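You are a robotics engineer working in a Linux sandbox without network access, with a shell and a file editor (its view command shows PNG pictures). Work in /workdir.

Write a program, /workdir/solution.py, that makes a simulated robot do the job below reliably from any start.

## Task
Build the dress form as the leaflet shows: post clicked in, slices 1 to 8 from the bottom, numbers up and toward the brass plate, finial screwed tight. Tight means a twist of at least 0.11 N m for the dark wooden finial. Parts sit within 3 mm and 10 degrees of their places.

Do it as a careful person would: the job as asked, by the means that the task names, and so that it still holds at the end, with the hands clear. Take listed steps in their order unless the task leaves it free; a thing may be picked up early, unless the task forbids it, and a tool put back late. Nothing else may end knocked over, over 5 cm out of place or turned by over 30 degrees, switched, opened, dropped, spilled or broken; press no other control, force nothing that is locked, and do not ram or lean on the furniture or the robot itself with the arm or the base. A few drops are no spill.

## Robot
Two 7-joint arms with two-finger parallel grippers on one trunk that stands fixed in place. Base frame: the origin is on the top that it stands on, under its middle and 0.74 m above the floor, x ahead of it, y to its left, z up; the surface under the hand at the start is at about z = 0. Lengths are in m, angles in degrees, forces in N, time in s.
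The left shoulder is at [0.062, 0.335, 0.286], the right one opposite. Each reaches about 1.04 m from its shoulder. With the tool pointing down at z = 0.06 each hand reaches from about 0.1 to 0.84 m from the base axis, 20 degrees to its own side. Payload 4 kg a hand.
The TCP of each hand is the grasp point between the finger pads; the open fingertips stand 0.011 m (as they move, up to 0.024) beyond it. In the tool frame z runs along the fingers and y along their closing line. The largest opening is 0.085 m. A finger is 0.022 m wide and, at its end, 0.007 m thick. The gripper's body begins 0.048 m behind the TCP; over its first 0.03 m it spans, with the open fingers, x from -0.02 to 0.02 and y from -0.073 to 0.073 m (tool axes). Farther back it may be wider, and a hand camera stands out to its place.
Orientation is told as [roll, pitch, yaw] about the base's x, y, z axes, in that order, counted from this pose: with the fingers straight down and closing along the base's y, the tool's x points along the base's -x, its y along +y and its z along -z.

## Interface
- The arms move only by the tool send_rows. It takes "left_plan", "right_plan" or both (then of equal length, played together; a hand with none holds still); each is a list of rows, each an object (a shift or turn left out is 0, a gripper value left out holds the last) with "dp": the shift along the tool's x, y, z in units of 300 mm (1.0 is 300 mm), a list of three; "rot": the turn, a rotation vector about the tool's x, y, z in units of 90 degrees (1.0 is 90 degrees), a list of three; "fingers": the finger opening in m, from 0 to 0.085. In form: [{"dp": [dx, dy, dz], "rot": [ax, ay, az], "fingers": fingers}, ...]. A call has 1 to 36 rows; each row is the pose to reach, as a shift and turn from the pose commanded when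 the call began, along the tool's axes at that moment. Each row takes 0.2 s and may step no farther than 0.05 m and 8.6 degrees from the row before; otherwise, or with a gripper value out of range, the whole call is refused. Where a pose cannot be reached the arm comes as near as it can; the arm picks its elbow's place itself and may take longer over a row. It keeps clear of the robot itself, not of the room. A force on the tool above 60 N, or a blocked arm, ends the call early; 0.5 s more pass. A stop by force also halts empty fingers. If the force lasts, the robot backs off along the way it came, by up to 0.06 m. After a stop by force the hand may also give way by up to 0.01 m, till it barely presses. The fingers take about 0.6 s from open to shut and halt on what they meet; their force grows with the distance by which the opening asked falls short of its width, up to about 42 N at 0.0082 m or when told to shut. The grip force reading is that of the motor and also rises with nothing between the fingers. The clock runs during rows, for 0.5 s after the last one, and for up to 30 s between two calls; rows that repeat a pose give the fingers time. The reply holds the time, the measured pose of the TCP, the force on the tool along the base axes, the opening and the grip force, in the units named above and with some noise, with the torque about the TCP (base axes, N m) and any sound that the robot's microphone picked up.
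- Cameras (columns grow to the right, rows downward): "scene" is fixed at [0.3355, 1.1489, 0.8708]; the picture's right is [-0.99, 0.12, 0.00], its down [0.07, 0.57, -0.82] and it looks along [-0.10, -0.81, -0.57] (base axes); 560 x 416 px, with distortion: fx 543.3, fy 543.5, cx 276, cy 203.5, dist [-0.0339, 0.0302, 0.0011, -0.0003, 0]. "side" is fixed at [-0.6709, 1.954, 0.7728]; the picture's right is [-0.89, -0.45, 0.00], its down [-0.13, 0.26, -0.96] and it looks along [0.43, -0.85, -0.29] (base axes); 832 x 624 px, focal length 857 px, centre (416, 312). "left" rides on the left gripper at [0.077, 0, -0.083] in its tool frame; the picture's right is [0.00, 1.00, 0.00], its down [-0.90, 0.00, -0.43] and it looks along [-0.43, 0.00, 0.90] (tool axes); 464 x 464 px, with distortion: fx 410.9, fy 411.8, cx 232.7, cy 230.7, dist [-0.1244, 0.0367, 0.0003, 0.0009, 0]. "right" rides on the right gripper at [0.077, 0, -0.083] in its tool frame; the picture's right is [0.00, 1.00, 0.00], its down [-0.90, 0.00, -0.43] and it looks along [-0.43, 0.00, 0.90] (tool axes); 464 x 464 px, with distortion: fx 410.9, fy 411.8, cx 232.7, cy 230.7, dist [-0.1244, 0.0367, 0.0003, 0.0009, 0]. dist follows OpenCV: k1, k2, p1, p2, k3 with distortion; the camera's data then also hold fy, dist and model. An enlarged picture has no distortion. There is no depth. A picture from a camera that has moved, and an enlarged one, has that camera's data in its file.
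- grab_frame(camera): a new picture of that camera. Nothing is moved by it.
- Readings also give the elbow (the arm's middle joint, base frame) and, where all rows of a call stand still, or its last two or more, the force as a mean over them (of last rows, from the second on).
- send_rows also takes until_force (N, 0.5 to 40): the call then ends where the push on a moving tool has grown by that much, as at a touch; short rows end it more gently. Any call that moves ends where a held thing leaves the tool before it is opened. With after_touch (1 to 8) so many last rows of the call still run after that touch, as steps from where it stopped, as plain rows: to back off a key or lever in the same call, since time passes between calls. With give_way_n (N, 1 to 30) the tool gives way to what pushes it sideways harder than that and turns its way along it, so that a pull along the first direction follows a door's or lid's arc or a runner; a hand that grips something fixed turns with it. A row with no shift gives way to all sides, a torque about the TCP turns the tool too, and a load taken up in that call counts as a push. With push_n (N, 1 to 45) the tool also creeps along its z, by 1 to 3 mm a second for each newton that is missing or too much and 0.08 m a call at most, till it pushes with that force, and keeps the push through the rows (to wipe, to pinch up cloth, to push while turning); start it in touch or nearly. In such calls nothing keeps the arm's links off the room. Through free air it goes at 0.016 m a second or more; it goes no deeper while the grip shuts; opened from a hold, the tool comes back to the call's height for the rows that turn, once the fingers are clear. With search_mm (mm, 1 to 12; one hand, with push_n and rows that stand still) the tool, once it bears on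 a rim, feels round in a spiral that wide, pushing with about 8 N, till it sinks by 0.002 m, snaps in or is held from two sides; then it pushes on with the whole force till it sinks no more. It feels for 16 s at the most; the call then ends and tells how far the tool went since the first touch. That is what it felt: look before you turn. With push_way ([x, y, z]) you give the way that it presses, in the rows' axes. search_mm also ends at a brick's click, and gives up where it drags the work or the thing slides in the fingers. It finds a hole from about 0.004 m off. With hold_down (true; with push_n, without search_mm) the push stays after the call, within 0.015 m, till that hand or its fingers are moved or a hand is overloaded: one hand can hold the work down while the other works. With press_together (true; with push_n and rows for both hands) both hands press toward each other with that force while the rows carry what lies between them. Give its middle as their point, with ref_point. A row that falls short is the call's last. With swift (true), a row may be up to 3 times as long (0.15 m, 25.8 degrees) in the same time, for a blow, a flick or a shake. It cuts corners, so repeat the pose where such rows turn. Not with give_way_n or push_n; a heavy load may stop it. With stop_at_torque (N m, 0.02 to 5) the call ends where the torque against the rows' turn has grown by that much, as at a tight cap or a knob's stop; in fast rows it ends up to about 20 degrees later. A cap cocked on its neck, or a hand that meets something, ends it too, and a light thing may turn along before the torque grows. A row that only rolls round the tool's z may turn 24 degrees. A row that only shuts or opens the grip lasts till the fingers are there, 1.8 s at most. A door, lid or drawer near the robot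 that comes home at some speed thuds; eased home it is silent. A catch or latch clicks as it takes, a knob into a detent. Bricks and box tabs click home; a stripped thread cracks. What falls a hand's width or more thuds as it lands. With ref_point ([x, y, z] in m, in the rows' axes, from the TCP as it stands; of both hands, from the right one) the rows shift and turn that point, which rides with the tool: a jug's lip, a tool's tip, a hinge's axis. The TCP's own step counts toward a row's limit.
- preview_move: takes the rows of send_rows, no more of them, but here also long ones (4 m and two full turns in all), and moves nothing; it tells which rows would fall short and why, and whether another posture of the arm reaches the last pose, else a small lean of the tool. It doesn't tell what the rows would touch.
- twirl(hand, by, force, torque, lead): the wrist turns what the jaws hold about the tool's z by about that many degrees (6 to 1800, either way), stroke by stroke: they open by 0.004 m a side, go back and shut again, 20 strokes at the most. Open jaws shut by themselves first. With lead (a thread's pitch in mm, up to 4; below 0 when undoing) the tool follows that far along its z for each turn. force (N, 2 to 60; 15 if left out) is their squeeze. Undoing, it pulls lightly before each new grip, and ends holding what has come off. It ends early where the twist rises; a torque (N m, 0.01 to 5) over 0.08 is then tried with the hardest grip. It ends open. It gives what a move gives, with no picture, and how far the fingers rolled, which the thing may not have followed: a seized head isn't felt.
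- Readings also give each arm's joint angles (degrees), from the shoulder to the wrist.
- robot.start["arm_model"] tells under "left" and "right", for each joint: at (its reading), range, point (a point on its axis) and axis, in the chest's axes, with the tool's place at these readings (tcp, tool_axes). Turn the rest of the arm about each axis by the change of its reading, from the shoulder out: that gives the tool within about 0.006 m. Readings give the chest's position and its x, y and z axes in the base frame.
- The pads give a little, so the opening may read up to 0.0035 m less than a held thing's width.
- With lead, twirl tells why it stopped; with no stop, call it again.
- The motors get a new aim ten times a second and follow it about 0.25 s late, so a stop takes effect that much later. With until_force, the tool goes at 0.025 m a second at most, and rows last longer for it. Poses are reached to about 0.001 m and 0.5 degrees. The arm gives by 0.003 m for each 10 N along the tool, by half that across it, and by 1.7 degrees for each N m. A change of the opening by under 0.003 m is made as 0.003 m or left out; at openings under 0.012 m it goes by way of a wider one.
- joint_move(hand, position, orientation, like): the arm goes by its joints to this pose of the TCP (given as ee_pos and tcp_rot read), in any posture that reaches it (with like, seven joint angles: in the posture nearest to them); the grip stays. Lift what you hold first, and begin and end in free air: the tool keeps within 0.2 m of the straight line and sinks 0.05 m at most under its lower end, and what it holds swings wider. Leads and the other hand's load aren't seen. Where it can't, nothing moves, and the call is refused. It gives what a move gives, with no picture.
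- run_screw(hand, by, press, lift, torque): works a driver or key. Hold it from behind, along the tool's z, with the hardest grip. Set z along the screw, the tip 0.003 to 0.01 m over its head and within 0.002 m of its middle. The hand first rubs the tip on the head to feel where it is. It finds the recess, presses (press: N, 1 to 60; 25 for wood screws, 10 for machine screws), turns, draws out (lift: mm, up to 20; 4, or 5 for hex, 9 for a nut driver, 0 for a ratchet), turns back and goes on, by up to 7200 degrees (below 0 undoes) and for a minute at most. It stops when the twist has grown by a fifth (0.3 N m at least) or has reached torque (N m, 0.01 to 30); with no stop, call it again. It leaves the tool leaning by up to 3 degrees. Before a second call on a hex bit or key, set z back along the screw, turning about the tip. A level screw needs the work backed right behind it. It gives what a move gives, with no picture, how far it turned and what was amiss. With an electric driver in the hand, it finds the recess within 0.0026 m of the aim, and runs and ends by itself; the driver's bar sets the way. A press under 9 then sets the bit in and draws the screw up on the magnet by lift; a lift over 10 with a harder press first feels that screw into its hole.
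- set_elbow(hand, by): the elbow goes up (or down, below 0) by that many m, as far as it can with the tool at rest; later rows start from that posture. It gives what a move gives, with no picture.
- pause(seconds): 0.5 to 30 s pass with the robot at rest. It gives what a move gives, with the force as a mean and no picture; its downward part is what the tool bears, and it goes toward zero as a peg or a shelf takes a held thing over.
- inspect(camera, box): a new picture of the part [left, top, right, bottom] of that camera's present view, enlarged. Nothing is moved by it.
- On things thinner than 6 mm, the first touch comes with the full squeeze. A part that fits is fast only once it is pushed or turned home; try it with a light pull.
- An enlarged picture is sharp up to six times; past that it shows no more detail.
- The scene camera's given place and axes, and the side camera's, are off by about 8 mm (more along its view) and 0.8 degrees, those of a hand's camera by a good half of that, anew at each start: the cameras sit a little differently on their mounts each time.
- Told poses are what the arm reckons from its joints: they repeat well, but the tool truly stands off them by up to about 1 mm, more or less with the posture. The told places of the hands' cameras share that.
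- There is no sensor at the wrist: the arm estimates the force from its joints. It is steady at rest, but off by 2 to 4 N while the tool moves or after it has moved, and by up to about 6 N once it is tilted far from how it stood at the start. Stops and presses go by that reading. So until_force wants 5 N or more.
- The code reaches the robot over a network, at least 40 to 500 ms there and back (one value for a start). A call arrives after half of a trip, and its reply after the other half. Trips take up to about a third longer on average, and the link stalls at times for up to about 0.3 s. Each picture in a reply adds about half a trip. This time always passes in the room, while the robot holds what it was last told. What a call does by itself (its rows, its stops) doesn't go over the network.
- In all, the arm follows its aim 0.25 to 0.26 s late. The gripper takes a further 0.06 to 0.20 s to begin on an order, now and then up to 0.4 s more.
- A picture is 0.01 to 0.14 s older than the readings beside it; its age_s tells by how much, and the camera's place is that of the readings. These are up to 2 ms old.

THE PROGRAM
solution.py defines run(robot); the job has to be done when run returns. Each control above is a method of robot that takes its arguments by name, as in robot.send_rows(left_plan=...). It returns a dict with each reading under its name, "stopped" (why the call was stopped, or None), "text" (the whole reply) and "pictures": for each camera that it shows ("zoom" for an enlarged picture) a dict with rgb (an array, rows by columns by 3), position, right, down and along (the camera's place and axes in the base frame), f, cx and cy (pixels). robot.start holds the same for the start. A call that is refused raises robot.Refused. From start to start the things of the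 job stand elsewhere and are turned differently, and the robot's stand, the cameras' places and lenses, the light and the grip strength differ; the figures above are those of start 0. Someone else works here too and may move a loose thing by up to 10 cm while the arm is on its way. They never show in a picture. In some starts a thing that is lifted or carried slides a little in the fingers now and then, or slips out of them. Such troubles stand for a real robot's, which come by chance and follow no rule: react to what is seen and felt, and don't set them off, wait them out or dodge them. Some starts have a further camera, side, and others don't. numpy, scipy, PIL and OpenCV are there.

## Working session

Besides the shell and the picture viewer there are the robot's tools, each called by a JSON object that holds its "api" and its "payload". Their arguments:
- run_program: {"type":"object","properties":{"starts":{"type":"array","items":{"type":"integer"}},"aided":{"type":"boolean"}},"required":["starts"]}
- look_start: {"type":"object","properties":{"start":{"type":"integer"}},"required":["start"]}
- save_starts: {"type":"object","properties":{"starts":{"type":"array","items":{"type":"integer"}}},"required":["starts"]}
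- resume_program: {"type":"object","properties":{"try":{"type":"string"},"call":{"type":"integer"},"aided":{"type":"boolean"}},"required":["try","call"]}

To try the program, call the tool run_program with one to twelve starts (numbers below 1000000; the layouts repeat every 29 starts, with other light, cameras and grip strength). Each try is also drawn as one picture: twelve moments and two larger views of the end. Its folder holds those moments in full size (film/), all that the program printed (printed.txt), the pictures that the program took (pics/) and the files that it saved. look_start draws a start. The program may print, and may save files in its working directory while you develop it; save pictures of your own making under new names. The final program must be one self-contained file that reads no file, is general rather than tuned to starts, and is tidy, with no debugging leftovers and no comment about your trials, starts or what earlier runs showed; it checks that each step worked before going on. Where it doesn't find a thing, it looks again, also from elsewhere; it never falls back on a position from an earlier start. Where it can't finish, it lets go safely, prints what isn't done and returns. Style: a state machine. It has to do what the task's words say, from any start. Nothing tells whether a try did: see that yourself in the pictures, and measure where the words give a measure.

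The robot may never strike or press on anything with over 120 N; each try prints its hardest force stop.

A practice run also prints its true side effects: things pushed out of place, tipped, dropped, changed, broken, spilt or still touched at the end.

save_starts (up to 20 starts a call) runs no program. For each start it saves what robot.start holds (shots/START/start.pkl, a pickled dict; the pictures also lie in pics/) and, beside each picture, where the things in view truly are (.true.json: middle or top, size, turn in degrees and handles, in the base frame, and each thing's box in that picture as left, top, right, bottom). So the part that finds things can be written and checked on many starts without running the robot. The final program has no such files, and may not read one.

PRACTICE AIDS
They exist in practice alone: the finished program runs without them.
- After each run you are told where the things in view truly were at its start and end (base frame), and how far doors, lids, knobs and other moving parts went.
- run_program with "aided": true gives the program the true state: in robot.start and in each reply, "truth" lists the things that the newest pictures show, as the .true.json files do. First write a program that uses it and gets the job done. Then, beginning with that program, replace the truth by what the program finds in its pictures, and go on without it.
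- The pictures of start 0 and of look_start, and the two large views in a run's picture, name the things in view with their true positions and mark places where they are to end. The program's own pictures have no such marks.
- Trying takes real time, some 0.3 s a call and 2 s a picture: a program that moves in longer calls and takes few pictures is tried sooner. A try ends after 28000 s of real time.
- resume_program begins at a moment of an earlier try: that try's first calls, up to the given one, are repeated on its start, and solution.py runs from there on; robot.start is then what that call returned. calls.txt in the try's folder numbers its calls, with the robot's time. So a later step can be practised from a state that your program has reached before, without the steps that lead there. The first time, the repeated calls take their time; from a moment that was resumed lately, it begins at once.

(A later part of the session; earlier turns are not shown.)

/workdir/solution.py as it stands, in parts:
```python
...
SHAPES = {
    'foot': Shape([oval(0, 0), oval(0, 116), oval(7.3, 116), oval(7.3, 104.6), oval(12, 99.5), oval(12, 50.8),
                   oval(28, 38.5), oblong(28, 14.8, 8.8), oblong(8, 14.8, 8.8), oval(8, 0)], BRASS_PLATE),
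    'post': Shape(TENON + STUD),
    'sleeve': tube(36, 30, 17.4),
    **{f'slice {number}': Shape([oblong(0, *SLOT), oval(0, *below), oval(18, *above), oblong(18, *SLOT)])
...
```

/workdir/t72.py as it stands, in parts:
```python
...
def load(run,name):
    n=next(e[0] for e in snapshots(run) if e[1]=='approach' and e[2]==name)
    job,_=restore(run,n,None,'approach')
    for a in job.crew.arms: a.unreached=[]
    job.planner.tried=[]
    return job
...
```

```bash
cd /workdir && sed -n 540,566p solution.py && sed -n 1838,2246p solution.py
```

```text
    def mount(self):
        return self.told_mount @ self.correction

    def viewpoint(self, point, distance, axes):
        """The tool pose with these axes from which the camera has the point in the middle of its picture."""
        return pose(axes, point - axes @ apply(self.mount, (0, 0, distance)))

    def shoot(self, point=None, radius=None):
        """A picture without distortion: of the whole view, or enlarged about a point."""
        size = self.lens['rgb'].shape[0]
        box = np.array([0, 0, size, size])
        if point is not None:
            local = apply(inverse(self.arm.tool @ self.mount), point)
            slope = local[:2] / max(local[2], 0.01)
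            middle = self.lens['f'] * slope * (1 + self.lens['dist'][0] * min(slope @ slope, 0.6))
            half = np.clip(self.lens['f'] * radius / max(local[2], 0.01), 36, size / 2)
            middle = np.clip(middle + (self.lens['cx'], self.lens['cy']), half, size - half)
            box = np.concatenate([middle - half, middle + half])
        reply = self.arm.link.call('inspect', camera=self.arm.name, box=[int(round(edge)) for edge in box])
        return Picture(reply['pictures']['zoom'], self, self.arm.opening)

    def balance(self, picture):
        """Take the colour of the table, which fills most of a picture from high up, for white."""
        levels = np.log(picture.rgb[picture.open_view > 0] + 2)
        self.white = np.exp(np.median(levels - levels[:, 1:2], axis=0) + np.median(levels[:, 1]))


def without_spin(old, body):
    """The body's pose, turned about its own axis so as to be as like the old pose as it can be."""
    return pose(swing_onto(old[:3, 2], body.pose[:3, 2]) @ old[:3, :3], body.pose[:3, 3])


class Job:
    def __init__(self, robot):
        self.crew = Crew(robot)
        self.table, self.planner = self.crew.table, Planner(self.crew)
        self.name, self.plan, self.arm = 'post', None, self.crew.right
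        self.on_part = self.width = self.squeezed_to = self.seated = None
        self.troubles, self.rests, self.drags, self.searches = dict.fromkeys(SEATS, 0), 0, 0, 0
        self.last_seen = np.array([0.37, 0.1])
        self.form_in_doubt = self.tight = False

    def run(self, state):
        while state:
            try:
                state = state()
            except Trouble as trouble:
                print(f'{self.name}: {trouble}')
                self.troubles[self.name] += 1
                state = self.recover if self.troubles[self.name] < MOST_TROUBLES else self.give_up

    @property
    def shape(self):
        return SHAPES[self.name]

    @property
    def held(self):
        return Body(self.shape, self.arm.tool @ inverse(self.on_part))

    @property
    def holding(self):
        return self.on_part is not None and self.arm.opening > self.squeezed_to + 3 * MM

    @property
    def clicked(self):
        return any(re.search('snap|click', sound) for sound in self.arm.link.sounds)

    def close_up(self, body):
        return self.arm.camera.shoot(body.middle, np.linalg.norm(body.shape.half[[0, 2]]) + 0.012)

    def hold(self, on_part):
        """Note how the hand holds the part; None when it is empty."""
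        self.on_part, self.arm.load = on_part, np.zeros((0, 4))
        if on_part is not None:
            points = apply(inverse(on_part), self.shape.points[::len(self.shape.points) // 60])
            self.arm.load = np.column_stack([points, np.full(len(points), 2 * MM)])

    def check_hold(self):
        if not self.holding:
            raise Trouble('it slipped out of the fingers')

    def look_in_hand(self, covers=()):
        """Measure how the part lies in the fingers."""
        self.check_hold()
        tool, shape = self.arm.tool, POST_END if self.name == 'post' else self.shape
        before, pads = Body(shape, self.held.pose), tool @ pose(place=(0, 0, 0.012))
        play = (0.002, 0.0005, 0.002, 0.5, 4, 0.5) if self.name == 'post' else (0.004, 0.001, 0.004, 4, 8, 4)
        picture, fits = self.close_up(before), []
        for slide, tip in SLIPS:
            tipped = pads @ pose(turn(Y, tip)) @ inverse(pads) @ before.pose
            body = Body(shape, shifted(tipped, -slide * MM * before.pose[:3, 2]))
            fits.append(fit(body, [picture], play, NARROWING[1:], covers, about=pads))
            if body.match > 0.75:
                break
        body = fit(max(fits, key=lambda body: body.match), [picture], play, NARROWING[3:], covers, about=pads)
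        if body.match < 0.4:
            raise Trouble('it is not seen in the fingers')
        self.hold(inverse(without_spin(before.pose, body) if self.name in ROUND else body.pose) @ tool)

    def sink(self, goal, step, force=TOUCH):
        """Go gently straight to the goal, or to a touch before it. Returns how far above it the hand is."""
        self.arm.glide(goal, step=step, until_force=force)
        return self.arm.tool[2, 3] - goal[2, 3]

    def let_go(self):
        self.arm.grip(max(self.width + RELEASE + MM, 0.02))
        self.hold(None)

    def seen_at(self, frame, within=8 * MM):
        """The part as the hand's camera sees it close to that pose on the form, or None."""
        expected = Body(self.shape, frame)
        picture, covers = self.close_up(expected), [body for body in self.table.form if body.shape is not self.shape]
        sureness, body = find_seated(self.name, frame, picture, covers)
        there = body.match > 0.5 and sureness > 0.35 and np.linalg.norm(body.middle - expected.middle) < within
        return body if there else None

    # The states

    def look_around(self):
        """Calibrate each camera, and survey the table on its side."""
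        crew, table = self.crew, self.table
        for self.arm in (crew.right, crew.left):
            if not self.arm.calibrated:
                crew.calibrate(self.arm)
            if not table.leaflet:
                crew.find_leaflet(self.arm)
            if self.arm.name in table.unseen:
                crew.survey(self.arm, np.array([0.37, table.middle + 0.24 * self.arm.side]), 70 * self.arm.side)
                del table.unseen[self.arm.name]
        table.unseen.clear()
        return self.choose

    def choose(self):
        """Plan the next carry of the part whose turn it is."""
        waiting = [name for name in SEATS if name not in self.table.built]
        if self.form_in_doubt:
            return self.check_form
        if not waiting:
            return self.finish if self.tight else self.screw_on
        self.name = waiting[0]
        if self.name not in self.table.loose:
            return self.search
        body = self.table.loose[self.name]
        self.last_seen = body.middle[:2]
        self.plan = self.planner.plan(self.name, body) or self.planner.out_of_corner(self.name, body)
        if not self.plan and self.troubles[self.name] > 1 and self.drags < MOST_DRAGS:
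            return self.slide
        if not self.plan or (self.plan.rest is not None and self.rests >= MOST_RESTS):
            del self.table.loose[self.name]
            raise Trouble('it has been put down too often' if self.plan else 'there is no way to take it')
        self.arm = self.plan.arm
        return self.approach

    def search(self):
        """Look for the part: where it last was, then all over the table from changing sides, and then on the form."""
        table = self.table
        places = [np.array([ahead, table.middle + aside]) for ahead, aside in SEARCH_PLACES]
        places = [self.last_seen] + sorted(places, key=lambda place: np.linalg.norm(place - self.last_seen))
        for place in places:
            self.searches += 1
            self.arm = self.crew.nearest(place)
            with suppress(NoWay):
                self.crew.survey(self.arm, place, self.arm.side * (70, 0, -60, 110, 35)[self.searches % 5])
            if self.name in table.loose:
                return self.choose
        table.forget_parts()
        table.searched_area, self.form_in_doubt = WHOLE_TABLE, True
        raise Trouble('it was not found')

    def slide(self):
        """Drag a part that the fingers cannot get round to where it has more room."""
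        paths = self.planner.slides(self.name, self.table.loose[self.name])
        if not paths:
            del self.table.loose[self.name]
            raise Trouble('it is hemmed in')
        arm = self.arm = self.crew.nearest(self.last_seen)
        arm.grip(0)
        _, start, end = paths[self.crew.travel(arm, paths)]
        del self.table.loose[self.name]
        self.drags += 1
        arm.glide(shifted(start, 0.025 * Z))
        if self.sink(shifted(start, -5 * MM * Z), 0.003) < 15 * MM:
            arm.press(shifted(arm.aim, (end - start)[:3, 3]), TOUCH, step=0.004)
        arm.glide(shifted(arm.aim, HOVER * Z), opening=0.06)
        self.last_seen = end[:2, 3]
        return self.search

    def approach(self):
        """Go over the part, and see that it still lies where it did."""
        table, arm, grasp = self.table, self.arm, self.plan.grasp
        known = table.loose[self.name]
        self.planner.tried.append((self.name, grasp.tool))
        arm.grip(grasp.opening)
        self.crew.travel(arm, [[backed(grasp.tool, HOVER), grasp.tool]])
        picture, covers = self.close_up(known), table.bodies(self.name)
        tilting = 0.02 if self.name == 'post' else 5
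        body = Body(self.shape, known.pose)
        for rising, reaches in ((0.0005, NARROWING), (0.0001, NARROWING[3:])):
            table.settle(fit(body, [picture], (0.01, 0.01, rising, tilting, tilting, 10), reaches, covers))
        change = (body.pose if self.name.startswith('slice') else without_spin(known.pose, body)) @ inverse(known.pose)
        table.loose[self.name], grasp.tool = body, change @ grasp.tool
        off = np.linalg.norm(body.middle - known.middle) > 6 * MM
        if body.match < (0.7 if off else 0.5):
            del table.loose[self.name]
        if off or self.name not in table.loose:
            raise Trouble('it does not lie where it did')
        return self.take

    def take(self):
        """Close the fingers on the part and lift it."""
        arm, grasp, taper = self.arm, self.plan.grasp, self.shape.taper
        del self.table.loose[self.name]
        arm.glide(backed(grasp.tool, 0.04))
        reached = self.sink(grasp.tool, 0.005) < 2.5 * MM
        self.squeezed_to = grasp.width - taper / 2 - SQUEEZE if self.name != 'post' else 0
        if reached:
            arm.grip(self.squeezed_to)
        if not (reached and -4 * MM - 0.6 * taper < arm.opening - grasp.width < 3 * MM):
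            arm.grip(grasp.opening)
            arm.glide(backed(grasp.tool, HOVER))
            raise Trouble('the fingers did not get hold of it')
        self.width = arm.opening
        self.hold(grasp.on_part)
        arm.glide(shifted(grasp.tool, 0.01 * Z), shifted(grasp.tool, HOVER * Z), step=0.012)
        self.check_hold()
        if self.plan.rest is not None:
            self.rests += 1
            return self.put_down
        try:
            self.look_in_hand()
        except Trouble:
            if self.name != 'post':  # Bare metal can look just like the table; it is measured again at the foot.
                raise
        return self.carry

    def put_down(self):
        """Put the part down on its rest, or else back where it lay, to take it anew."""
        table, arm, grasp = self.table, self.arm, self.plan.grasp
        tool = grasp.tool if self.plan.rest is None else self.plan.rest @ grasp.on_part
        self.crew.travel(arm, [self.planner.rest_path(tool)])
        self.last_seen = tool[:2, 3]
        self.check_hold()
        with suppress(Trouble):
            self.look_in_hand()
        points = apply(tool @ inverse(self.on_part), self.shape.points)
        tool = shifted(tool, (table.floor(points, -3 * MM) - points[:, 2]).max(initial=0) * Z)
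        arm.glide(shifted(tool, 0.012 * Z))
        self.sink(shifted(tool, -0.5 * MM * Z), 0.002)
        body = table.settled(self.name, self.held)
        self.let_go()
        arm.glide(backed(arm.aim, HOVER))
        picture = self.close_up(body)
        fit(body, [picture], (0.02, 0.02, 0.001, 0.5, 0.5, 20), covers=table.bodies())
        if body.match > 0.6:
            table.loose[self.name] = table.settle(body)
        return self.choose

    def carry(self):
        """Bring the part to the form, and see exactly where the post's tip, or the foot's slot, is."""
        table, arm, name = self.table, self.arm, self.name
        goals = seat_poses(name, table.seat(name))
        costs = self.planner.goal_costs(name, [Grasp(arm.tool, self.on_part, self.width, 0, 0)], goals, 4 * MM)[0]
        if not np.isfinite(costs.min()) or abs((self.on_part - self.plan.grasp.on_part)[2, 3]) > 0.011:
            raise Trouble('it has shifted too far in the fingers')
        goals = goals[costs <= costs.min() + 30]
        seated = goals[self.crew.travel(arm, [self.planner.seat_path(name, goal, self.on_part) for goal in goals])]
        self.look_in_hand(table.form)
        self.form_in_doubt, foot = True, table.foot
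        if name == 'post':
            picture = arm.camera.shoot(foot.middle, 0.07)
            seen = fit(Body(foot.shape, foot.pose), [picture], (0.005, 0.005, 2e-4, 0.05, 0.05, 3), covers=[self.held])
        else:
            picture = arm.camera.shoot(apply(foot.pose, (0, 0, POST_TOP - 0.011)), 0.028)
            seen = find_post_top(picture, foot.pose, table.built, self.held)
        stands = pose(turn(Z, heading(seen.pose[:3, 0])), np.append(seen.middle[:2], foot.pose[2, 3]))
        if seen.match < 0.5:
            raise Trouble('the form is not seen where it stood')
        self.seated = stands @ inverse(foot.pose) @ seated
        foot.pose = between(foot.pose, stands, 0.5)
        return self.click_in if name == 'post' else self.thread

    def over(self, top, height, offset=(0, 0, 0)):
        """The tool pose that holds the part as on its seat, but with its underside that far over the top."""
        return shifted(self.seated @ self.on_part, (top + height - SEATS[self.name]) * Z + offset)

    def feel_in(self, top, depth):
        """Lower the part by the depth past the top; where it bears on the rim, lift it and try again close by.
        A rim that is felt higher than it was taken to be also lies nearer along the camera's line of sight."""
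        aside = unit((self.seated @ self.on_part)[:3, 1] * (1, 1, 0))
        sight, rise = apply(self.arm.tool, CAMERA_PLACE) - np.append(self.seated[:2, 3], top), 0.0
        self.arm.glide(self.over(top, OVER_TIP))
        for ahead, side in PROBES[:1] + PROBES:
            offset = rise * sight / sight[2] + MM * (ahead * np.cross(aside, Z) + side * aside)
            self.look_in_hand(self.table.form)
            self.arm.glide(self.over(top, 0.006, offset), self.over(top, 0.0025, offset), step=0.008)
            short = self.sink(self.over(top, -depth, offset), 0.0015)
            if short < min(0.6 * depth, 4 * MM):
                self.seated = shifted(self.seated, offset)
                return
            rise = 0.6 * np.clip(rise + short - depth, 0, 3 * MM)
            self.arm.glide(self.over(top, 0.008, offset), step=0.01)
        raise Trouble('it does not go in')

    def click_in(self):
        """Bring the tenon into the foot's slot, and push, harder and harder, till it is heard to click."""
        arm = self.arm
        arm.link.sounds.clear()
        self.feel_in(SHAPES['foot'].height, 0.012)
        self.sink(self.over(SEATS['post'], 0), 0.002)
        for force in PUSHES:
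            arm.press(arm.aim, force, rest=8)
            if self.clicked:
                return self.leave
        arm.glide(shifted(arm.aim, -0.015 * Z), arm.aim, step=MM)
        if not self.clicked:
            raise Trouble('it did not click in')
        return self.leave

    def thread(self):
        """Lower the part over the post's tip and down to its seat, a little more firmly each time that it rubs."""
        seat = SEATS[self.name]
        self.feel_in(POST_TOP, min(0.03, POST_TOP - seat))
        for force in np.linspace(TOUCH, BEARING, 4).tolist():
            if self.sink(self.over(seat, -MM), 0.005, force) < 7 * MM:
                return self.leave
            self.look_in_hand(self.table.form)
            self.arm.glide(self.over(self.held.pose[2, 3], 2 * MM), step=0.003)
        raise Trouble('it does not go down the post')

    def leave(self):
        """Let go, draw back, and see that the part sits on its seat."""
        self.let_go()
        self.arm.glide(withdrawn(self.arm.aim), step=0.015)
        self.last_seen = self.seated[:2, 3]
        if not self.seen_at(self.seated):
            raise Trouble('it is not seen on its seat')
        self.form_in_doubt = False
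        return self.tick_off

    def tick_off(self):
        self.table.built.append(self.name)
        self.rests = self.drags = 0
        for arm in self.crew.arms:
            arm.unreached.clear()
        return self.choose

    def check_form(self):
        """After a trouble at the form, see where it stands."""
        table, name = self.table, self.name
        self.form_in_doubt = False
        self.arm = self.crew.find_form()
        if name not in table.missing():
            return self.choose
        if name == 'post':
            return self.tick_off if self.clicked else self.choose
        return self.check_seat

    def check_seat(self):
        """Look down on the form from close by, from two sides: the part may have come to its seat after all."""
        seat = self.table.seat(self.name)
        front, distance = heading(seat[:3, :3] @ PLATE), POST_TOP - SEATS[self.name] + 0.2
        for _ in range(2):
            self.searches += 1
            with suppress(NoWay):
                self.crew.look_from(self.arm, seat[:3, 3], distance, front + (0, 60, -60)[self.searches % 3], 25)
                if self.seen_at(seat):
                    return self.tick_off
        return self.choose

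    def screw_on(self):
        """Take the finial from straight above, and run it down the thread."""
        arm, seat = self.arm, self.table.seat('finial')
        tools = [seat @ pose(hand_axes(azimuth, 0), FINIAL_HOLD * Z) for azimuth in range(0, 360, 30)]
        arm.grip(0.045)
        tool = tools[self.crew.travel(arm, [[withdrawn(tool)] for tool in tools], PLAIN_POSTURE)]
        self.form_in_doubt = True
        finial = self.seen_at(seat) or self.seen_at(shifted(seat, -THREAD_LENGTH * Z))
        if not finial:
            self.table.built.remove('finial')
            raise Trouble('it is not seen on the post')
        self.seated = pose(seat[:3, :3], np.append(finial.middle[:2], seat[2, 3] - THREAD_LENGTH))
        if self.sink(shifted(tool, finial.middle - Body(self.shape, seat).middle), 0.005) > 2.5 * MM:
            raise Trouble('the fingers do not get round it')
        arm.twirl(MOST_TURNING, TWIST)
        return self.tighten

    def tighten(self):
        """Turn the finial on a little, bearing down so that the form cannot follow, and try that it takes the twist."""
        arm = self.arm
        arm.grip(0)
        taut = arm.opening > 0.02
        if taut:
            arm.press(arm.aim, BEARING, rest=4)
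            arm.press(arm.aim @ pose(turn(Z, LAST_TURN)), BEARING, rest=3)
            arm.grip(0.04)
            taut = arm.twirl(30, TWIST)
        arm.grip(0.045)
        arm.glide(withdrawn(arm.aim), step=0.015)
        if not (taut and self.seen_at(self.seated, within=4 * MM)):
            raise Trouble('it is not screwed down tight')
        self.tight = True
        return self.finish

    def recover(self):
        """Get clear of the form, and put back what the hand holds."""
        table, arm = self.table, self.arm
        if self.on_part is not None and not self.holding:
            self.last_seen = arm.tool[:2, 3]
            self.let_go()
        if self.on_part is None:
            return self.look_around if table.unseen else self.choose
        part = self.held.pose
        if np.linalg.norm((part - table.foot.pose)[:2, 3]) < 0.02:
            top = SHAPES['foot'].height if self.name == 'post' else POST_TOP
            self.sink(shifted(arm.aim, max(top + OVER_TIP - part[2, 3], 0) * Z), 0.005, 15)
        self.plan.rest = None
        return self.put_down

    def finish(self):
        self.crew.clear_away()
        print('The dress form is built.')

    def give_up(self):
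        """Let go safely, and tell what is not done."""
        for step in (self.recover, self.put_down, self.let_go):
            with suppress(Trouble):
                if self.on_part is not None:
                    step()
        self.crew.clear_away()
        undone = [name for name in SEATS if name not in self.table.built] + ['tightening the finial'] * (not self.tight)
        print('Not done:', ', '.join(undone))


def run(robot):
    job = Job(robot)
    job.run(job.look_around)
```

```bash
cd /workdir && cat > seats3.py <<'EOF'
import glob,json,numpy as np,cv2
import solution as S
feet={271:(.249,-.009,-3),272:(.308,-.034,178),273:(.229,-.23,8),274:(.229,-.025,-179),275:(.241,-.041,-92),276:(.341,-.127,71),277:(.353,-.133,145),278:(.327,-.028,-88),279:(.29,-.227,-76),318:(.254,-.08,171)}
W=190;rows=[]
num=lambda p:int(p.split('/')[-1].split('_')[0])
for s,(x,y,a) in feet.items():
    ps=sorted([p for p in glob.glob(f'runs/061_start{s}/pics/*_zoom.json') if num(p)>110],key=num)
    js=[json.load(open(p)) for p in ps]; row=[]; picked=[]
    for k in range(8):
        sh=S.SHAPES[f'slice {k+1}']; R=np.linalg.norm(sh.half[[0,2]])+0.012
        P=np.array([x,y,0.077+0.018*k]); best=(9e9,None)
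        for p,j in zip(ps,js):
            if picked and num(p)<=picked[-1]: continue
            v=P-j['position']; z=v@j['along']
            if z<0.1: continue
            u=j['f']*(v@j['right'])/z+j['cx']-232; w=j['f']*(v@j['down'])/z+j['cy']-232
            best=min(best,(np.hypot(u,w)+2*abs(j['f']*R/z-228),p))
        picked.append(num(best[1]))
        row.append(cv2.resize(cv2.imread(best[1][:-4]+'png'),(W,W),interpolation=cv2.INTER_AREA)[::-1,::-1])
    print(s,picked)
    r=np.hstack(row).copy(); cv2.putText(r,str(s),(3,16),0,0.6,(0,0,255),2); rows.append(r)
cv2.imwrite('seats061a.png',np.vstack(rows[:5])); cv2.imwrite('seats061b.png',np.vstack(rows[5:]))
EOF
python3 seats3.py; for d in runs/061_start*; do echo "== $d"; cmp $d/solution.py solution.py; cat $d/printed.txt; done; grep -n "^TWIST\|^LAST_TURN\|^BEARING" solution.py; sed -n 386,400p solution.py
```

```text
== runs/061_start271
finial: it does not lie where it did
The dress form is built.
== runs/061_start272
The dress form is built.
== runs/061_start273
The dress form is built.
== runs/061_start274
slice 7: it does not lie where it did
The dress form is built.
== runs/061_start275
post: it slipped out of the fingers
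post: it slipped out of the fingers
sleeve: it does not lie where it did
The dress form is built.
== runs/061_start276
slice 8: the left arm was stopped on its way: stopped (left hand): the held thing left the tool; the commanded pose is now the measured one
The dress form is built.
== runs/061_start277
finial: it does not lie where it did
The dress form is built.
== runs/061_start278
post: the left arm was stopped on its way: stopped (left hand): the held thing left the tool; the commanded pose is now the measured one
slice 3: the left arm was stopped on its way: stopped (left hand): the held thing left the tool; the commanded pose is now the measured one
finial: the left arm was stopped on its way: stopped (left hand): the held thing left the tool; the commanded pose is now the measured one
The dress form is built.
== runs/061_start279
slice 5: the fingers did not get hold of it
finial: the right arm was stopped on its way: stopped (right hand): the held thing left the tool; the commanded pose is now the measured one
The dress form is built.
== runs/061_start318
slice 4: the right arm was stopped on its way: stopped (right hand): the held thing left the tool; the commanded pose is now the measured one
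slice 4: there is no way to take it
The dress form is built.
1821:TWIST, MOST_TURNING, LAST_TURN = 0.14, 2700, 12
    def twirl(self, by, twist):
        """Screw on what is between the fingers, by so many degrees at the most. Tells whether it took the twist."""
        while by >= 30:
            reply = self.link.call('twirl', hand=self.name, by=min(by, 540), force=20, torque=twist, lead=PRESSING_LEAD)
            start, self.aim, rolled = self.aim, self.tool, reply['fingers rolled']
            if reply['stopped'] and 'twist' not in reply['stopped']:
                break
            wound = self.joints[6] * (self.kinematics.axes[6] @ self.kinematics.tool[:3, 2])
            upright = swing_onto(self.aim[:3, 2], start[:3, 2]) @ self.aim[:3, :3] @ turn(Z, -wound)
            self.glide(pose(upright, start[:3, 3] - THREAD_PITCH * rolled / 360 * Z))
            if reply['stopped']:
                return True
            by -= max(rolled, 90)
        return False
Traceback (most recent call last):
  File "/workdir/seats3.py", line 18, in <module>
    picked.append(num(best[1]))
                  ~~~^^^^^^^^^
  File "/workdir/seats3.py", line 5, in <lambda>
    num=lambda p:int(p.split('/')[-1].split('_')[0])
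                     ^^^^^^^
AttributeError: 'NoneType' object has no attribute 'split'
```

```bash
cd /workdir && sed -n 654,683p solution.py && sed -n 701,792p solution.py && sed -n 1220,1226p solution.py && cat runs/061_start271/pics/241_zoom.json && sed -n 185,245p runs/061_start271/calls.txt | cut -c1-150
```

```text
class Shape:
    """Surfaces, each drawn through a list of rings that runs up its outside, and the edges that they may show."""

    def __init__(self, *surfaces):
        self.rings = np.array(surfaces[0])
        quads, edges = [], []
        for rings in map(np.array, surfaces):
            rings = np.concatenate([rings, rings[:1]])
            ahead = np.roll(rings, -1, axis=1)
            corners = np.stack([rings[:-1], ahead[:-1], ahead[1:], rings[1:]], axis=2)
            normals = unit(np.cross(corners[:, :, 2] - corners[:, :, 0], corners[:, :, 3] - corners[:, :, 1]))
            quads.append(np.concatenate([corners, normals[:, :, None]], axis=2).reshape(-1, 5, 3))
            edges += [np.stack([rings[:-1], ahead[:-1], normals, np.roll(normals, 1, axis=0)], axis=2),
                      np.stack([rings[:-1], rings[1:], normals, np.roll(normals, 1, axis=1)], axis=2)]
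        quads = np.concatenate(quads)
        self.quads, self.normals = quads[:, :4], quads[:, 4]
        start, end, left, right = np.concatenate([e.reshape(-1, 4, 3) for e in edges]).transpose(1, 0, 2)
        length, bend = np.linalg.norm(end - start, axis=1), (left * right).sum(axis=1)
        real = (bend < 0.9999) & (length > 0) & left.any(axis=1) & right.any(axis=1)
        counts = np.ceil(length / (4 * MM)).astype(int) * real
        index = np.repeat(np.arange(len(counts)), counts)
        share = np.concatenate([(np.arange(count) + 0.5) / count for count in counts])[:, None]
        self.points, self.tangents = start[index] + share * (end - start)[index], unit(end - start)[index]
        self.sides, self.sharp = np.stack([left[index], right[index]]), bend[index] < 0.8
        self.spans = length[index] / counts[index]
        low, high = self.rings.min(axis=(0, 1)), self.rings.max(axis=(0, 1))
        self.middle, self.half, self.height = (low + high) / 2, (high - low) / 2, high[2]
        self.taper = max(np.ptp(self.rings[1, :, 1]) - np.ptp(self.rings[2, :, 1]), 0.0)
        self.blocks = [block_about(pair) for pair in zip(self.rings, self.rings[1:]) if pair[1][0, 2] > pair[0][0, 2]]

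def tube(height, outer, bore):
    return Shape([oval(0, bore), oval(0, outer), oval(height, outer), oval(height, bore)])


SLOT, BAR = (15.0, 9.2), (13.7, 7.9)
TENON = [oval(0, 0), oblong(0, *BAR), oblong(20, *BAR), oval(20, 29.8), oval(23.8, 29.8), oblong(23.8, *BAR)]
STUD = [oblong(214.4, *BAR), oblong(220.5, 6.1, 6.1), oval(220.5, 5.9), oval(237.2, 5.9), oval(238.2, 4),
        oval(238.2, 0)]
BRASS_PLATE = [oblong(13, 0, 0, 37.2), oblong(13.1, 34, 13.8, 37.2), oblong(13.1, 0, 0, 37.2)]
BODY_CUTS = [(86, 54, 0), (90, 58, -1), (80, 52, -1), (62, 43, 0), (66, 46, 1.5), (78, 56, 4), (82, 54, 3), (92, 44, 0),
             (44, 34, 0)]
SHAPES = {
    'foot': Shape([oval(0, 0), oval(0, 116), oval(7.3, 116), oval(7.3, 104.6), oval(12, 99.5), oval(12, 50.8),
                   oval(28, 38.5), oblong(28, 14.8, 8.8), oblong(8, 14.8, 8.8), oval(8, 0)], BRASS_PLATE),
    'post': Shape(TENON + STUD),
    'sleeve': tube(36, 30, 17.4),
    **{f'slice {number}': Shape([oblong(0, *SLOT), oval(0, *below), oval(18, *above), oblong(18, *SLOT)])
       for number, (below, above) in enumerate(zip(BODY_CUTS, BODY_CUTS[1:]), 1)},
    'neck': tube(18, 28, 17.4),
    'disc': tube(8, 32, 7.2),
    'finial': Shape([oval(0, 6.6), oval(0, 18), oval(12, 18), oval(16.4, 28), oval(28.4, 27.4), oval(34.2, 8),
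                     oval(34.2, 0), oval(14, 0), oval(14, 6.6)]),
    'holder': Shape([oval(0, 0), oblong(0, 50, 45), oblong(23, 50, 45), oblong(23, 15.5, 9.5), oblong(3, 15.5, 9.5),
                     oval(3, 0)]),
}
COLLAR = Shape([oval(20, 20), oval(20, 29.8), oval(23.8, 29.8), oval(23.8, 20)])
POST_END, POST_TIP, PLATE_ALONE = Shape(TENON), Shape(STUD), Shape(BRASS_PLATE)
COLOURS = {name: {'sleeve': 'dark', 'finial': 'dark', 'disc': 'brass'}.get(name, 'pale')
           for name in SHAPES if name not in ('foot', 'post')}
ROUND = ('sleeve', 'neck', 'disc', 'finial')
REVERSIBLE = ('sleeve', 'neck', 'disc')
PLATE = np.array([0, -37.2, 13.1]) * MM
TENON_IN_HOLDER = 4 * MM

# The leaflet's order, with the height of each part's underside over that of the foot. The finial's seat is the start
# of the thread, from which it is screwed down on the disc.
SEATS = {'post': 8 * MM, 'sleeve': 32 * MM, **{f'slice {n + 1}': (68 + 17.9 * n) * MM for n in range(8)},
         'neck': 211 * MM, 'disc': 229 * MM, 'finial': 243 * MM}
THREAD_LENGTH, THREAD_PITCH = 6 * MM, 1 * MM
POST_TOP = SEATS['post'] + SHAPES['post'].height

DIGITS = np.array([[[cell == '#' for cell in digit] for digit in line.split()] for line in """
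    ....##..  ..####..  ..####..  ...####.  .######.  ..####..  .######.  ..####..
    ..####..  .######.  .######.  ..#####.  .######.  .######.  .######.  .######.
    ..####..  .######.  .######.  ..#####.  .###....  .###.##.  ....###.  .##..##.
    ...###..  .##..##.  .##..##.  ..#####.  .##.....  .##..##.  ....###.  .##..##.
    ...###..  .##..##.  ....###.  ..#####.  .######.  .##.....  ....##..  .######.
    ...###..  ....###.  ...####.  .##.###.  .######.  .#####..  ...###..  ..####..
    ...###..  ....##..  ...####.  .##.###.  .##..##.  .######.  ...###..  .######.
    ...###..  ...###..  ....###.  .##.###.  .....##.  .##..##.  ...##...  .##..##.
    ...###..  ..###...  .##..##.  .##.###.  .##..##.  .##..##.  ..###...  .##..##.
    ...###..  ..##....  .##..##.  #######.  .##..##.  .##..##.  ..###...  .##..##.
    ...###..  .####...  .######.  .######.  .######.  .######.  ..##....  .######.
    ...###..  .######.  .######.  ....###.  .######.  .######.  ..##....  .######.
    ...###..  .######.  ..####..  ....###.  ..####..  ..####..  ..##....  ..####..
""".strip().splitlines()], float).transpose(1, 0, 2)


# --------------------------------------------------------------------------------------------------------------
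# Fitting shapes to the edges in pictures
# --------------------------------------------------------------------------------------------------------------

EDGE_NOISE = 0.35 * MM
NARROWING = (4, 3, 2, 1.4, 1, 0.7, 0.5, 0.4)

# How far a fit may shift a thing along the three axes, and turn it about them.
FREE = (0.03, 0.03, 0.03, 30, 30, 30)
LEVEL = (0.03, 0.03, 1e-5, 0.01, 0.01, 30)
FIXED = (1e-6,) * 6
JITTER = (0.0005, 0.0005, 0.001, 0.04, 0.04, 0.04)
MOUNT = (0.006, 0.006, 0.008, 0.6, 0.6, 0.6)


@dataclass(eq=False)
class Body:
    """A shape at a pose, with the share of its edges that the last fit found in the pictures."""
    shape: Shape
    pose: np.ndarray
    match: float = 0.0

    @property
    def middle(self):
        return apply(self.pose, self.shape.middle)

    @property
    def tilt(self):
        return angle_between(self.pose[:3, 2], Z)

    @property
    def solids(self):
        return [Solid(self.pose @ block.frame, block.half, block.rounding) for block in self.shape.blocks]

    def seat(self, name):
        return self.foot.pose @ pose(place=(0, 0, SEATS[name]))

    @property
    def form(self):
        return [self.foot] + stacked(self.foot.pose, self.built) if self.foot else []

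{"position": [0.3672, -0.0119, 0.3031], "right": [-0.0348, -0.9991, -0.0234], "down": [-0.4147, -0.0068, 0.9099], "along": [-0.9093, 0.0414, -0.4141], "f": 514.5, "cx": 238.2, "cy": 151.7, "age_s": 0.039}185 413.2 s send_rows
186 414.4 s send_rows
187 415.7 s send_rows
188 415.9 s inspect
189 417.3 s send_rows
190 420.9 s joint_move
191 423.1 s joint_move
192 425.9 s joint_move
193 428.7 s joint_move
194 430.9 s joint_move
195 433.0 s joint_move
196 433.2 s inspect
197 434.4 s send_rows
198 437.0 s send_rows
199 438.3 s send_rows
200 440.4 s send_rows
201 440.7 s inspect
202 443.0 s joint_move
203 445.9 s joint_move
204 448.4 s joint_move
205 448.6 s inspect
206 449.1 s inspect
207 451.0 s send_rows
208 451.2 s inspect
209 452.8 s send_rows
210 458.1 s send_rows
211 463.4 s send_rows
212 464.6 s send_rows
213 466.3 s send_rows
214 466.5 s inspect
215 467.9 s send_rows
216 471.0 s joint_move
217 474.2 s joint_move
218 477.1 s joint_move
219 479.9 s joint_move
220 480.2 s inspect
221 481.4 s send_rows
222 483.8 s send_rows
223 485.5 s send_rows
224 487.5 s send_rows
225 487.7 s inspect
226 490.9 s joint_move
227 493.8 s joint_move
228 494.1 s inspect
229 494.5 s inspect
230 496.5 s send_rows
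231 496.8 s inspect
232 498.3 s send_rows
233 503.4 s send_rows
234 508.5 s send_rows
235 509.6 s send_rows
236 511.4 s send_rows
237 511.6 s inspect
238 513.4 s send_rows
239 516.2 s joint_move
240 518.2 s joint_move
241 518.4 s inspect
242 519.8 s send_rows
243 522.1 s send_rows
244 524.2 s send_rows
245 526.5 s send_rows
```

```bash
cd /workdir && cat > seats3.py <<'EOF'
import glob,json,numpy as np,cv2
import solution as S
feet={271:(.249,-.009,-3),272:(.308,-.034,178),273:(.229,-.23,8),274:(.229,-.025,-179),275:(.241,-.041,-92),276:(.341,-.127,71),277:(.353,-.133,145),278:(.327,-.028,-88),279:(.29,-.227,-76),318:(.254,-.08,171)}
W=170;rows=[]
num=lambda p:int(p.split('/')[-1].split('_')[0])
for s,(x,y,a) in feet.items():
    ps=sorted(glob.glob(f'runs/061_start{s}/pics/*_zoom.json'),key=num)
    calls=[l.split()[3] for l in open(f'runs/061_start{s}/calls.txt') if len(l.split())>3]
    ins=[i for i,c in enumerate(calls) if c=='inspect']
    cand=[]
    for i,p in zip(ins,ps):
        if calls[i-5:i]==['send_rows']*5:
            j=json.load(open(p))
            ray=np.array(j['along'])+np.array(j['right'])*(232-j['cx'])/j['f']+np.array(j['down'])*(232-j['cy'])/j['f']
            o=np.array(j['position']); d=np.array([x,y])-o[:2]; t=d@ray[:2]/(ray[:2]@ray[:2])
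            if t>0 and np.linalg.norm(o[:2]+t*ray[:2]-(x,y))<0.02: cand.append((p,round((o+t*ray)[2],3)))
    print(s,len(ins),len(ps),[(num(p),z) for p,z in cand])
    row=[cv2.resize(cv2.imread(p[:-4]+'png'),(W,W),interpolation=cv2.INTER_AREA)[::-1,::-1] for p,z in cand[1:11]]
    row+=[np.zeros((W,W,3),np.uint8)]*(10-len(row))
    r=np.hstack(row).copy(); cv2.putText(r,str(s),(3,16),0,0.6,(0,0,255),2); rows.append(r)
cv2.imwrite('seats061a.png',np.vstack(rows[:5])); cv2.imwrite('seats061b.png',np.vstack(rows[5:]))
EOF
python3 seats3.py
```

```text
271 144 144 [(123, np.float64(0.091)), (151, np.float64(0.051)), (175, np.float64(0.076)), (200, np.float64(0.091)), (248, np.float64(0.109)), (273, np.float64(0.13)), (305, np.float64(0.15)), (331, np.float64(0.162)), (357, np.float64(0.183)), (381, np.float64(0.195)), (405, np.float64(0.225)), (428, np.float64(0.229)), (486, np.float64(0.261))]
272 136 136 [(128, np.float64(0.09)), (152, np.float64(0.051)), (198, np.float64(0.075)), (230, np.float64(0.096)), (252, np.float64(0.113)), (276, np.float64(0.132)), (302, np.float64(0.146)), (326, np.float64(0.166)), (353, np.float64(0.186)), (377, np.float64(0.199)), (401, np.float64(0.223)), (423, np.float64(0.242)), (465, np.float64(0.26))]
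273 137 137 [(123, np.float64(0.098)), (152, np.float64(0.047)), (188, np.float64(0.081)), (213, np.float64(0.095)), (251, np.float64(0.113)), (276, np.float64(0.135)), (301, np.float64(0.149)), (326, np.float64(0.171)), (352, np.float64(0.184)), (377, np.float64(0.207)), (400, np.float64(0.197)), (425, np.float64(0.226)), (454, np.float64(0.266))]
274 140 140 [(129, np.float64(0.141)), (156, np.float64(0.048)), (180, np.float64(0.075)), (202, np.float64(0.092)), (227, np.float64(0.117)), (249, np.float64(0.134)), (274, np.float64(0.153)), (297, np.float64(0.17)), (332, np.float64(0.181)), (358, np.float64(0.198)), (381, np.float64(0.229)), (404, np.float64(0.268)), (448, np.float64(0.269))]
275 166 166 [(210, np.float64(0.122)), (254, np.float64(0.048)), (277, np.float64(0.075)), (303, np.float64(0.093)), (324, np.float64(0.11)), (348, np.float64(0.129)), (372, np.float64(0.143)), (400, np.float64(0.165)), (421, np.float64(0.181)), (445, np.float64(0.188)), (470, np.float64(0.214)), (493, np.float64(0.218)), (555, np.float64(0.258))]
276 139 139 [(127, np.float64(0.069)), (153, np.float64(0.052)), (193, np.float64(0.079)), (219, np.float64(0.098)), (245, np.float64(0.116)), (269, np.float64(0.133)), (295, np.float64(0.152)), (320, np.float64(0.159)), (345, np.float64(0.189)), (391, np.float64(0.209)), (414, np.float64(0.196)), (438, np.float64(0.238)), (464, np.float64(0.263))]
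277 145 145 [(130, np.float64(0.068)), (186, np.float64(0.08)), (211, np.float64(0.098)), (259, np.float64(0.116)), (286, np.float64(0.122)), (315, np.float64(0.152)), (338, np.float64(0.169)), (360, np.float64(0.19)), (386, np.float64(0.211)), (408, np.float64(0.23)), (430, np.float64(0.238)), (508, np.float64(0.264))]
278 155 155 [(192, np.float64(0.067)), (215, np.float64(0.051)), (239, np.float64(0.078)), (266, np.float64(0.097)), (311, np.float64(0.114)), (339, np.float64(0.133)), (367, np.float64(0.143)), (391, np.float64(0.169)), (415, np.float64(0.187)), (441, np.float64(0.21)), (466, np.float64(0.227)), (489, np.float64(0.208)), (536, np.float64(0.264))]
279 152 152 [(128, np.float64(0.067)), (156, np.float64(0.054)), (182, np.float64(0.081)), (208, np.float64(0.099)), (253, np.float64(0.119)), (275, np.float64(0.135)), (341, np.float64(0.154)), (364, np.float64(0.172)), (387, np.float64(0.182)), (411, np.float64(0.209)), (433, np.float64(0.233)), (454, np.float64(0.251)), (516, np.float64(0.265))]
318 160 160 [(147, np.float64(0.065)), (175, np.float64(0.049)), (199, np.float64(0.075)), (221, np.float64(0.093)), (246, np.float64(0.116)), (334, np.float64(0.134)), (376, np.float64(0.148)), (401, np.float64(0.17)), (423, np.float64(0.19)), (448, np.float64(0.196)), (471, np.float64(0.228)), (495, np.float64(0.237)), (522, np.float64(0.265))]
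```

View /workdir/seats061a.png

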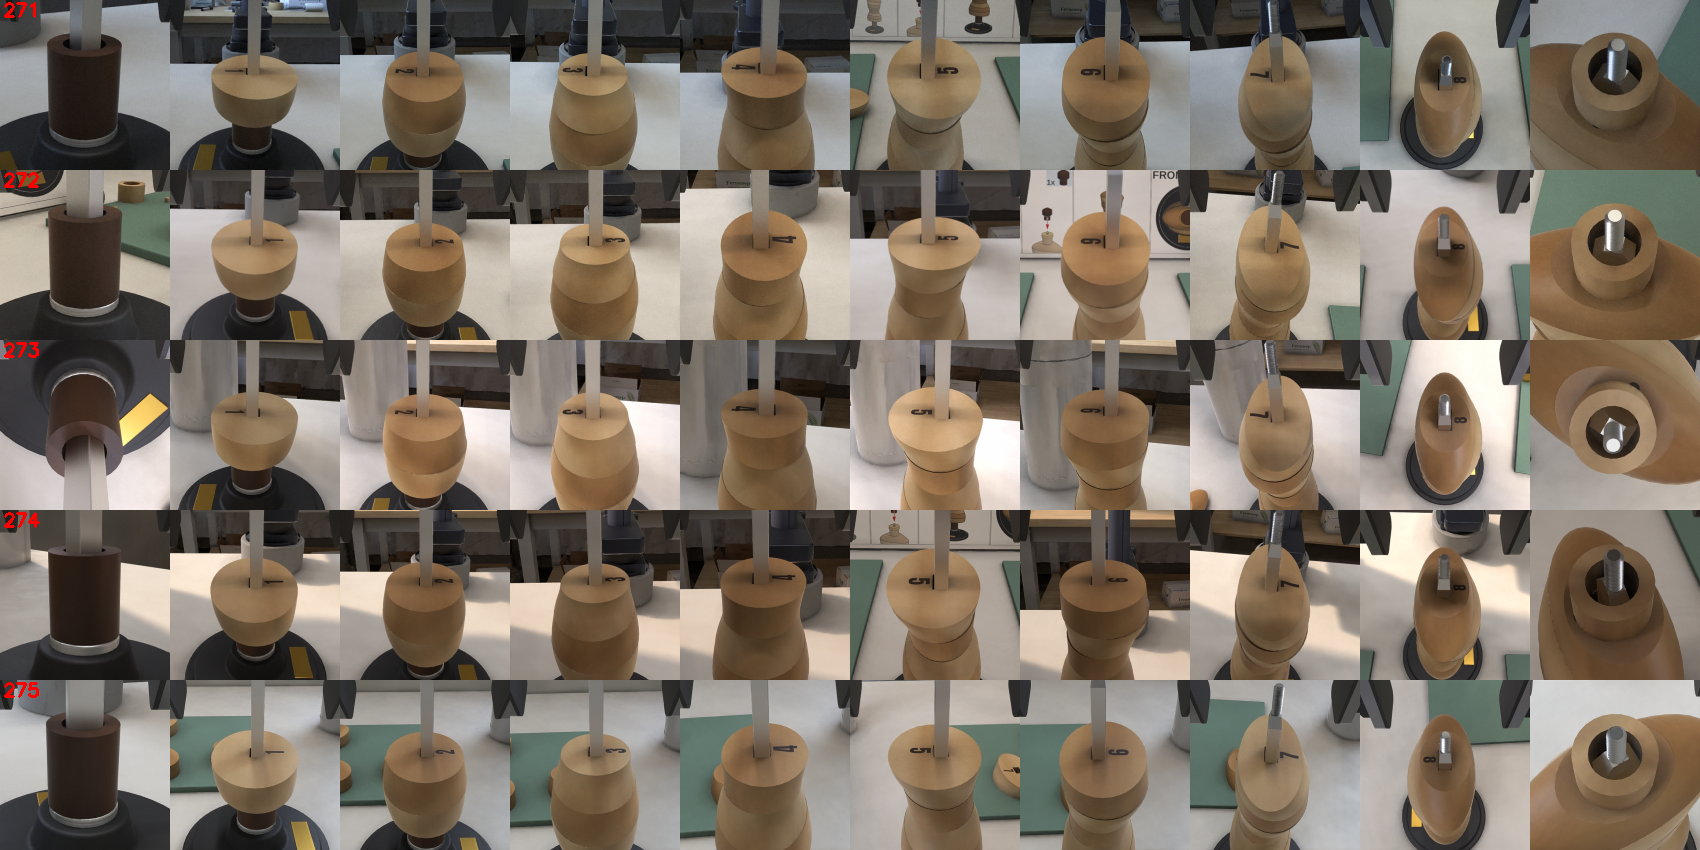

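View /workdir/seats061b.png

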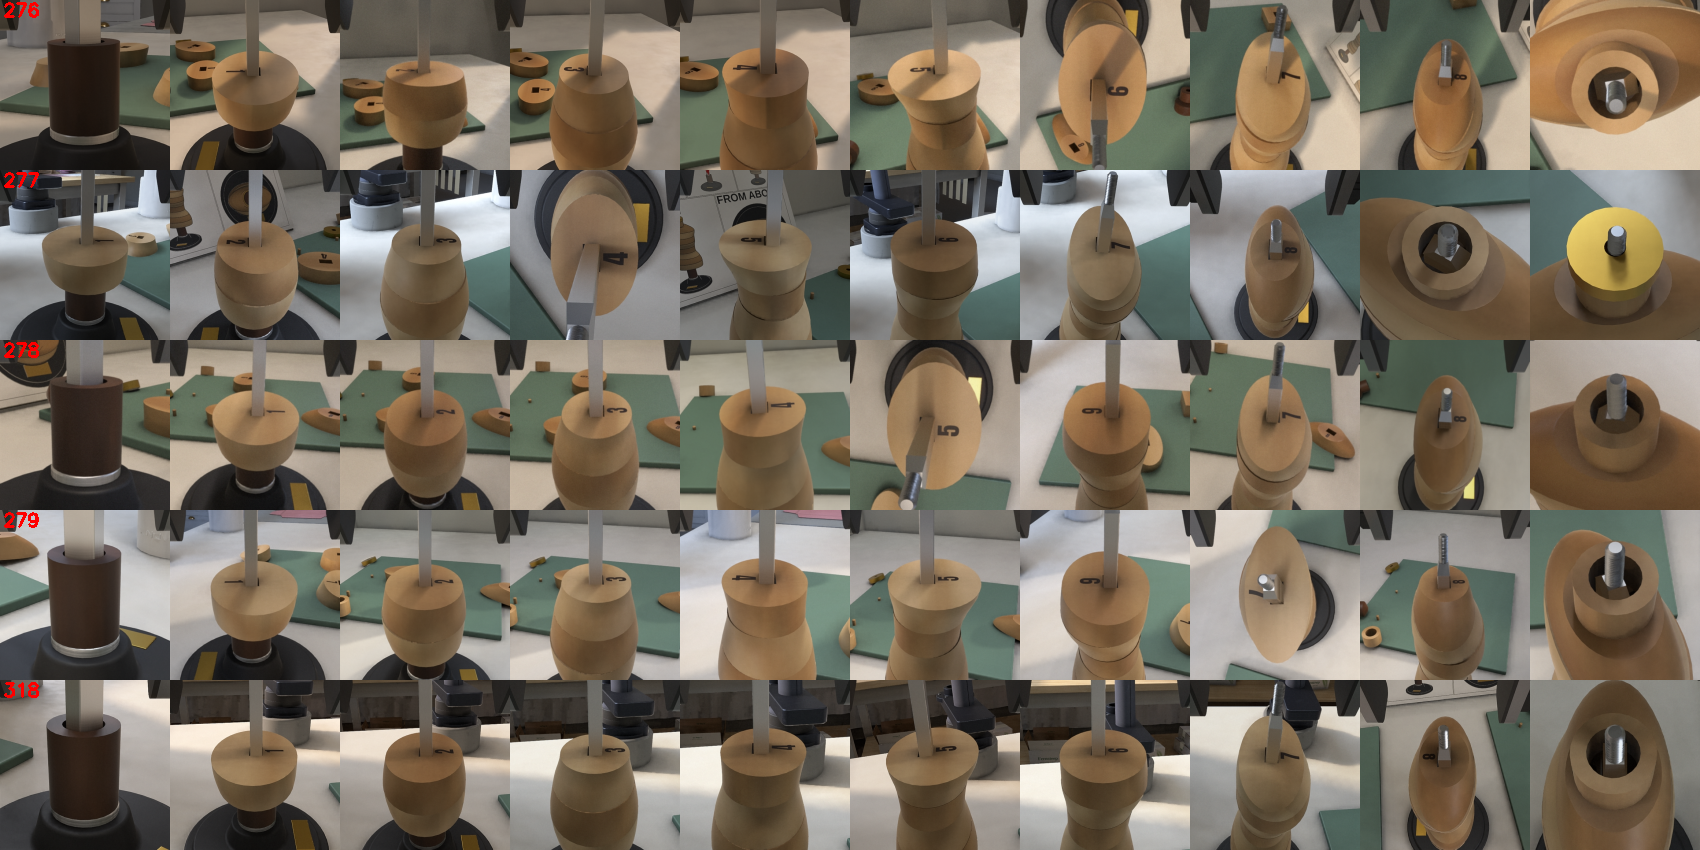

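```bash
cd /workdir && cat > sides.py <<'EOF'
import json,numpy as np
yaw={271:-3,272:178,273:8,274:-179,275:-92,276:71,277:145,278:-88,279:-76,318:171}
pics={271:[175,200,248,273,305,331,357,381],272:[198,230,252,276,302,326,353,377],273:[188,213,251,276,301,326,352,377],
274:[180,202,227,249,274,297,332,358],275:[277,303,324,348,372,400,421,445],276:[193,219,245,269,295,320,345,391],
277:[186,211,259,286,315,338,360,386],278:[239,266,311,339,367,391,415,441],279:[182,208,253,275,341,364,387,411],318:[199,221,246,334,376,401,423,448]}
seen={271:'LLLLRLLR',272:'RRRRRLRR',273:'LLLLLLLR',274:'RRRRLRRR',275:'RRRRLRRL',276:'LLLLLRRR',277:'RLRRLRRR',278:'RRRRRLRR',279:'LRRLRLLR',318:'RRRRRRRL'}
for s,a in yaw.items():
    a=np.radians(a); plate=np.array([np.sin(a),-np.cos(a),0])
    side=''.join('L' if plate@json.load(open(f'runs/061_start{s}/pics/{n:03d}_zoom.json'))['right']>0 else 'R' for n in pics[s])
    print(s,'plate',side,'number',seen[s],side==seen[s])
EOF
python3 sides.py; cmp solution.py final_v6.py && echo "solution.py unchanged"
```

```text
271 plate LLLLRLLR number LLLLRLLR True
272 plate RRRRRLRR number RRRRRLRR True
273 plate LLLLLLLR number LLLLLLLR True
274 plate RRRRLRRR number RRRRLRRR True
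275 plate RRRRLRRL number RRRRLRRL True
276 plate LLLLLRRR number LLLLLRRR True
277 plate RLRRLRRR number RLRRLRRR True
278 plate RRRRRLRR number RRRRRLRR True
279 plate LRRLRLLR number LRRLRLLR True
318 plate RRRRRRRL number RRRRRRRL True
solution.py unchanged
```

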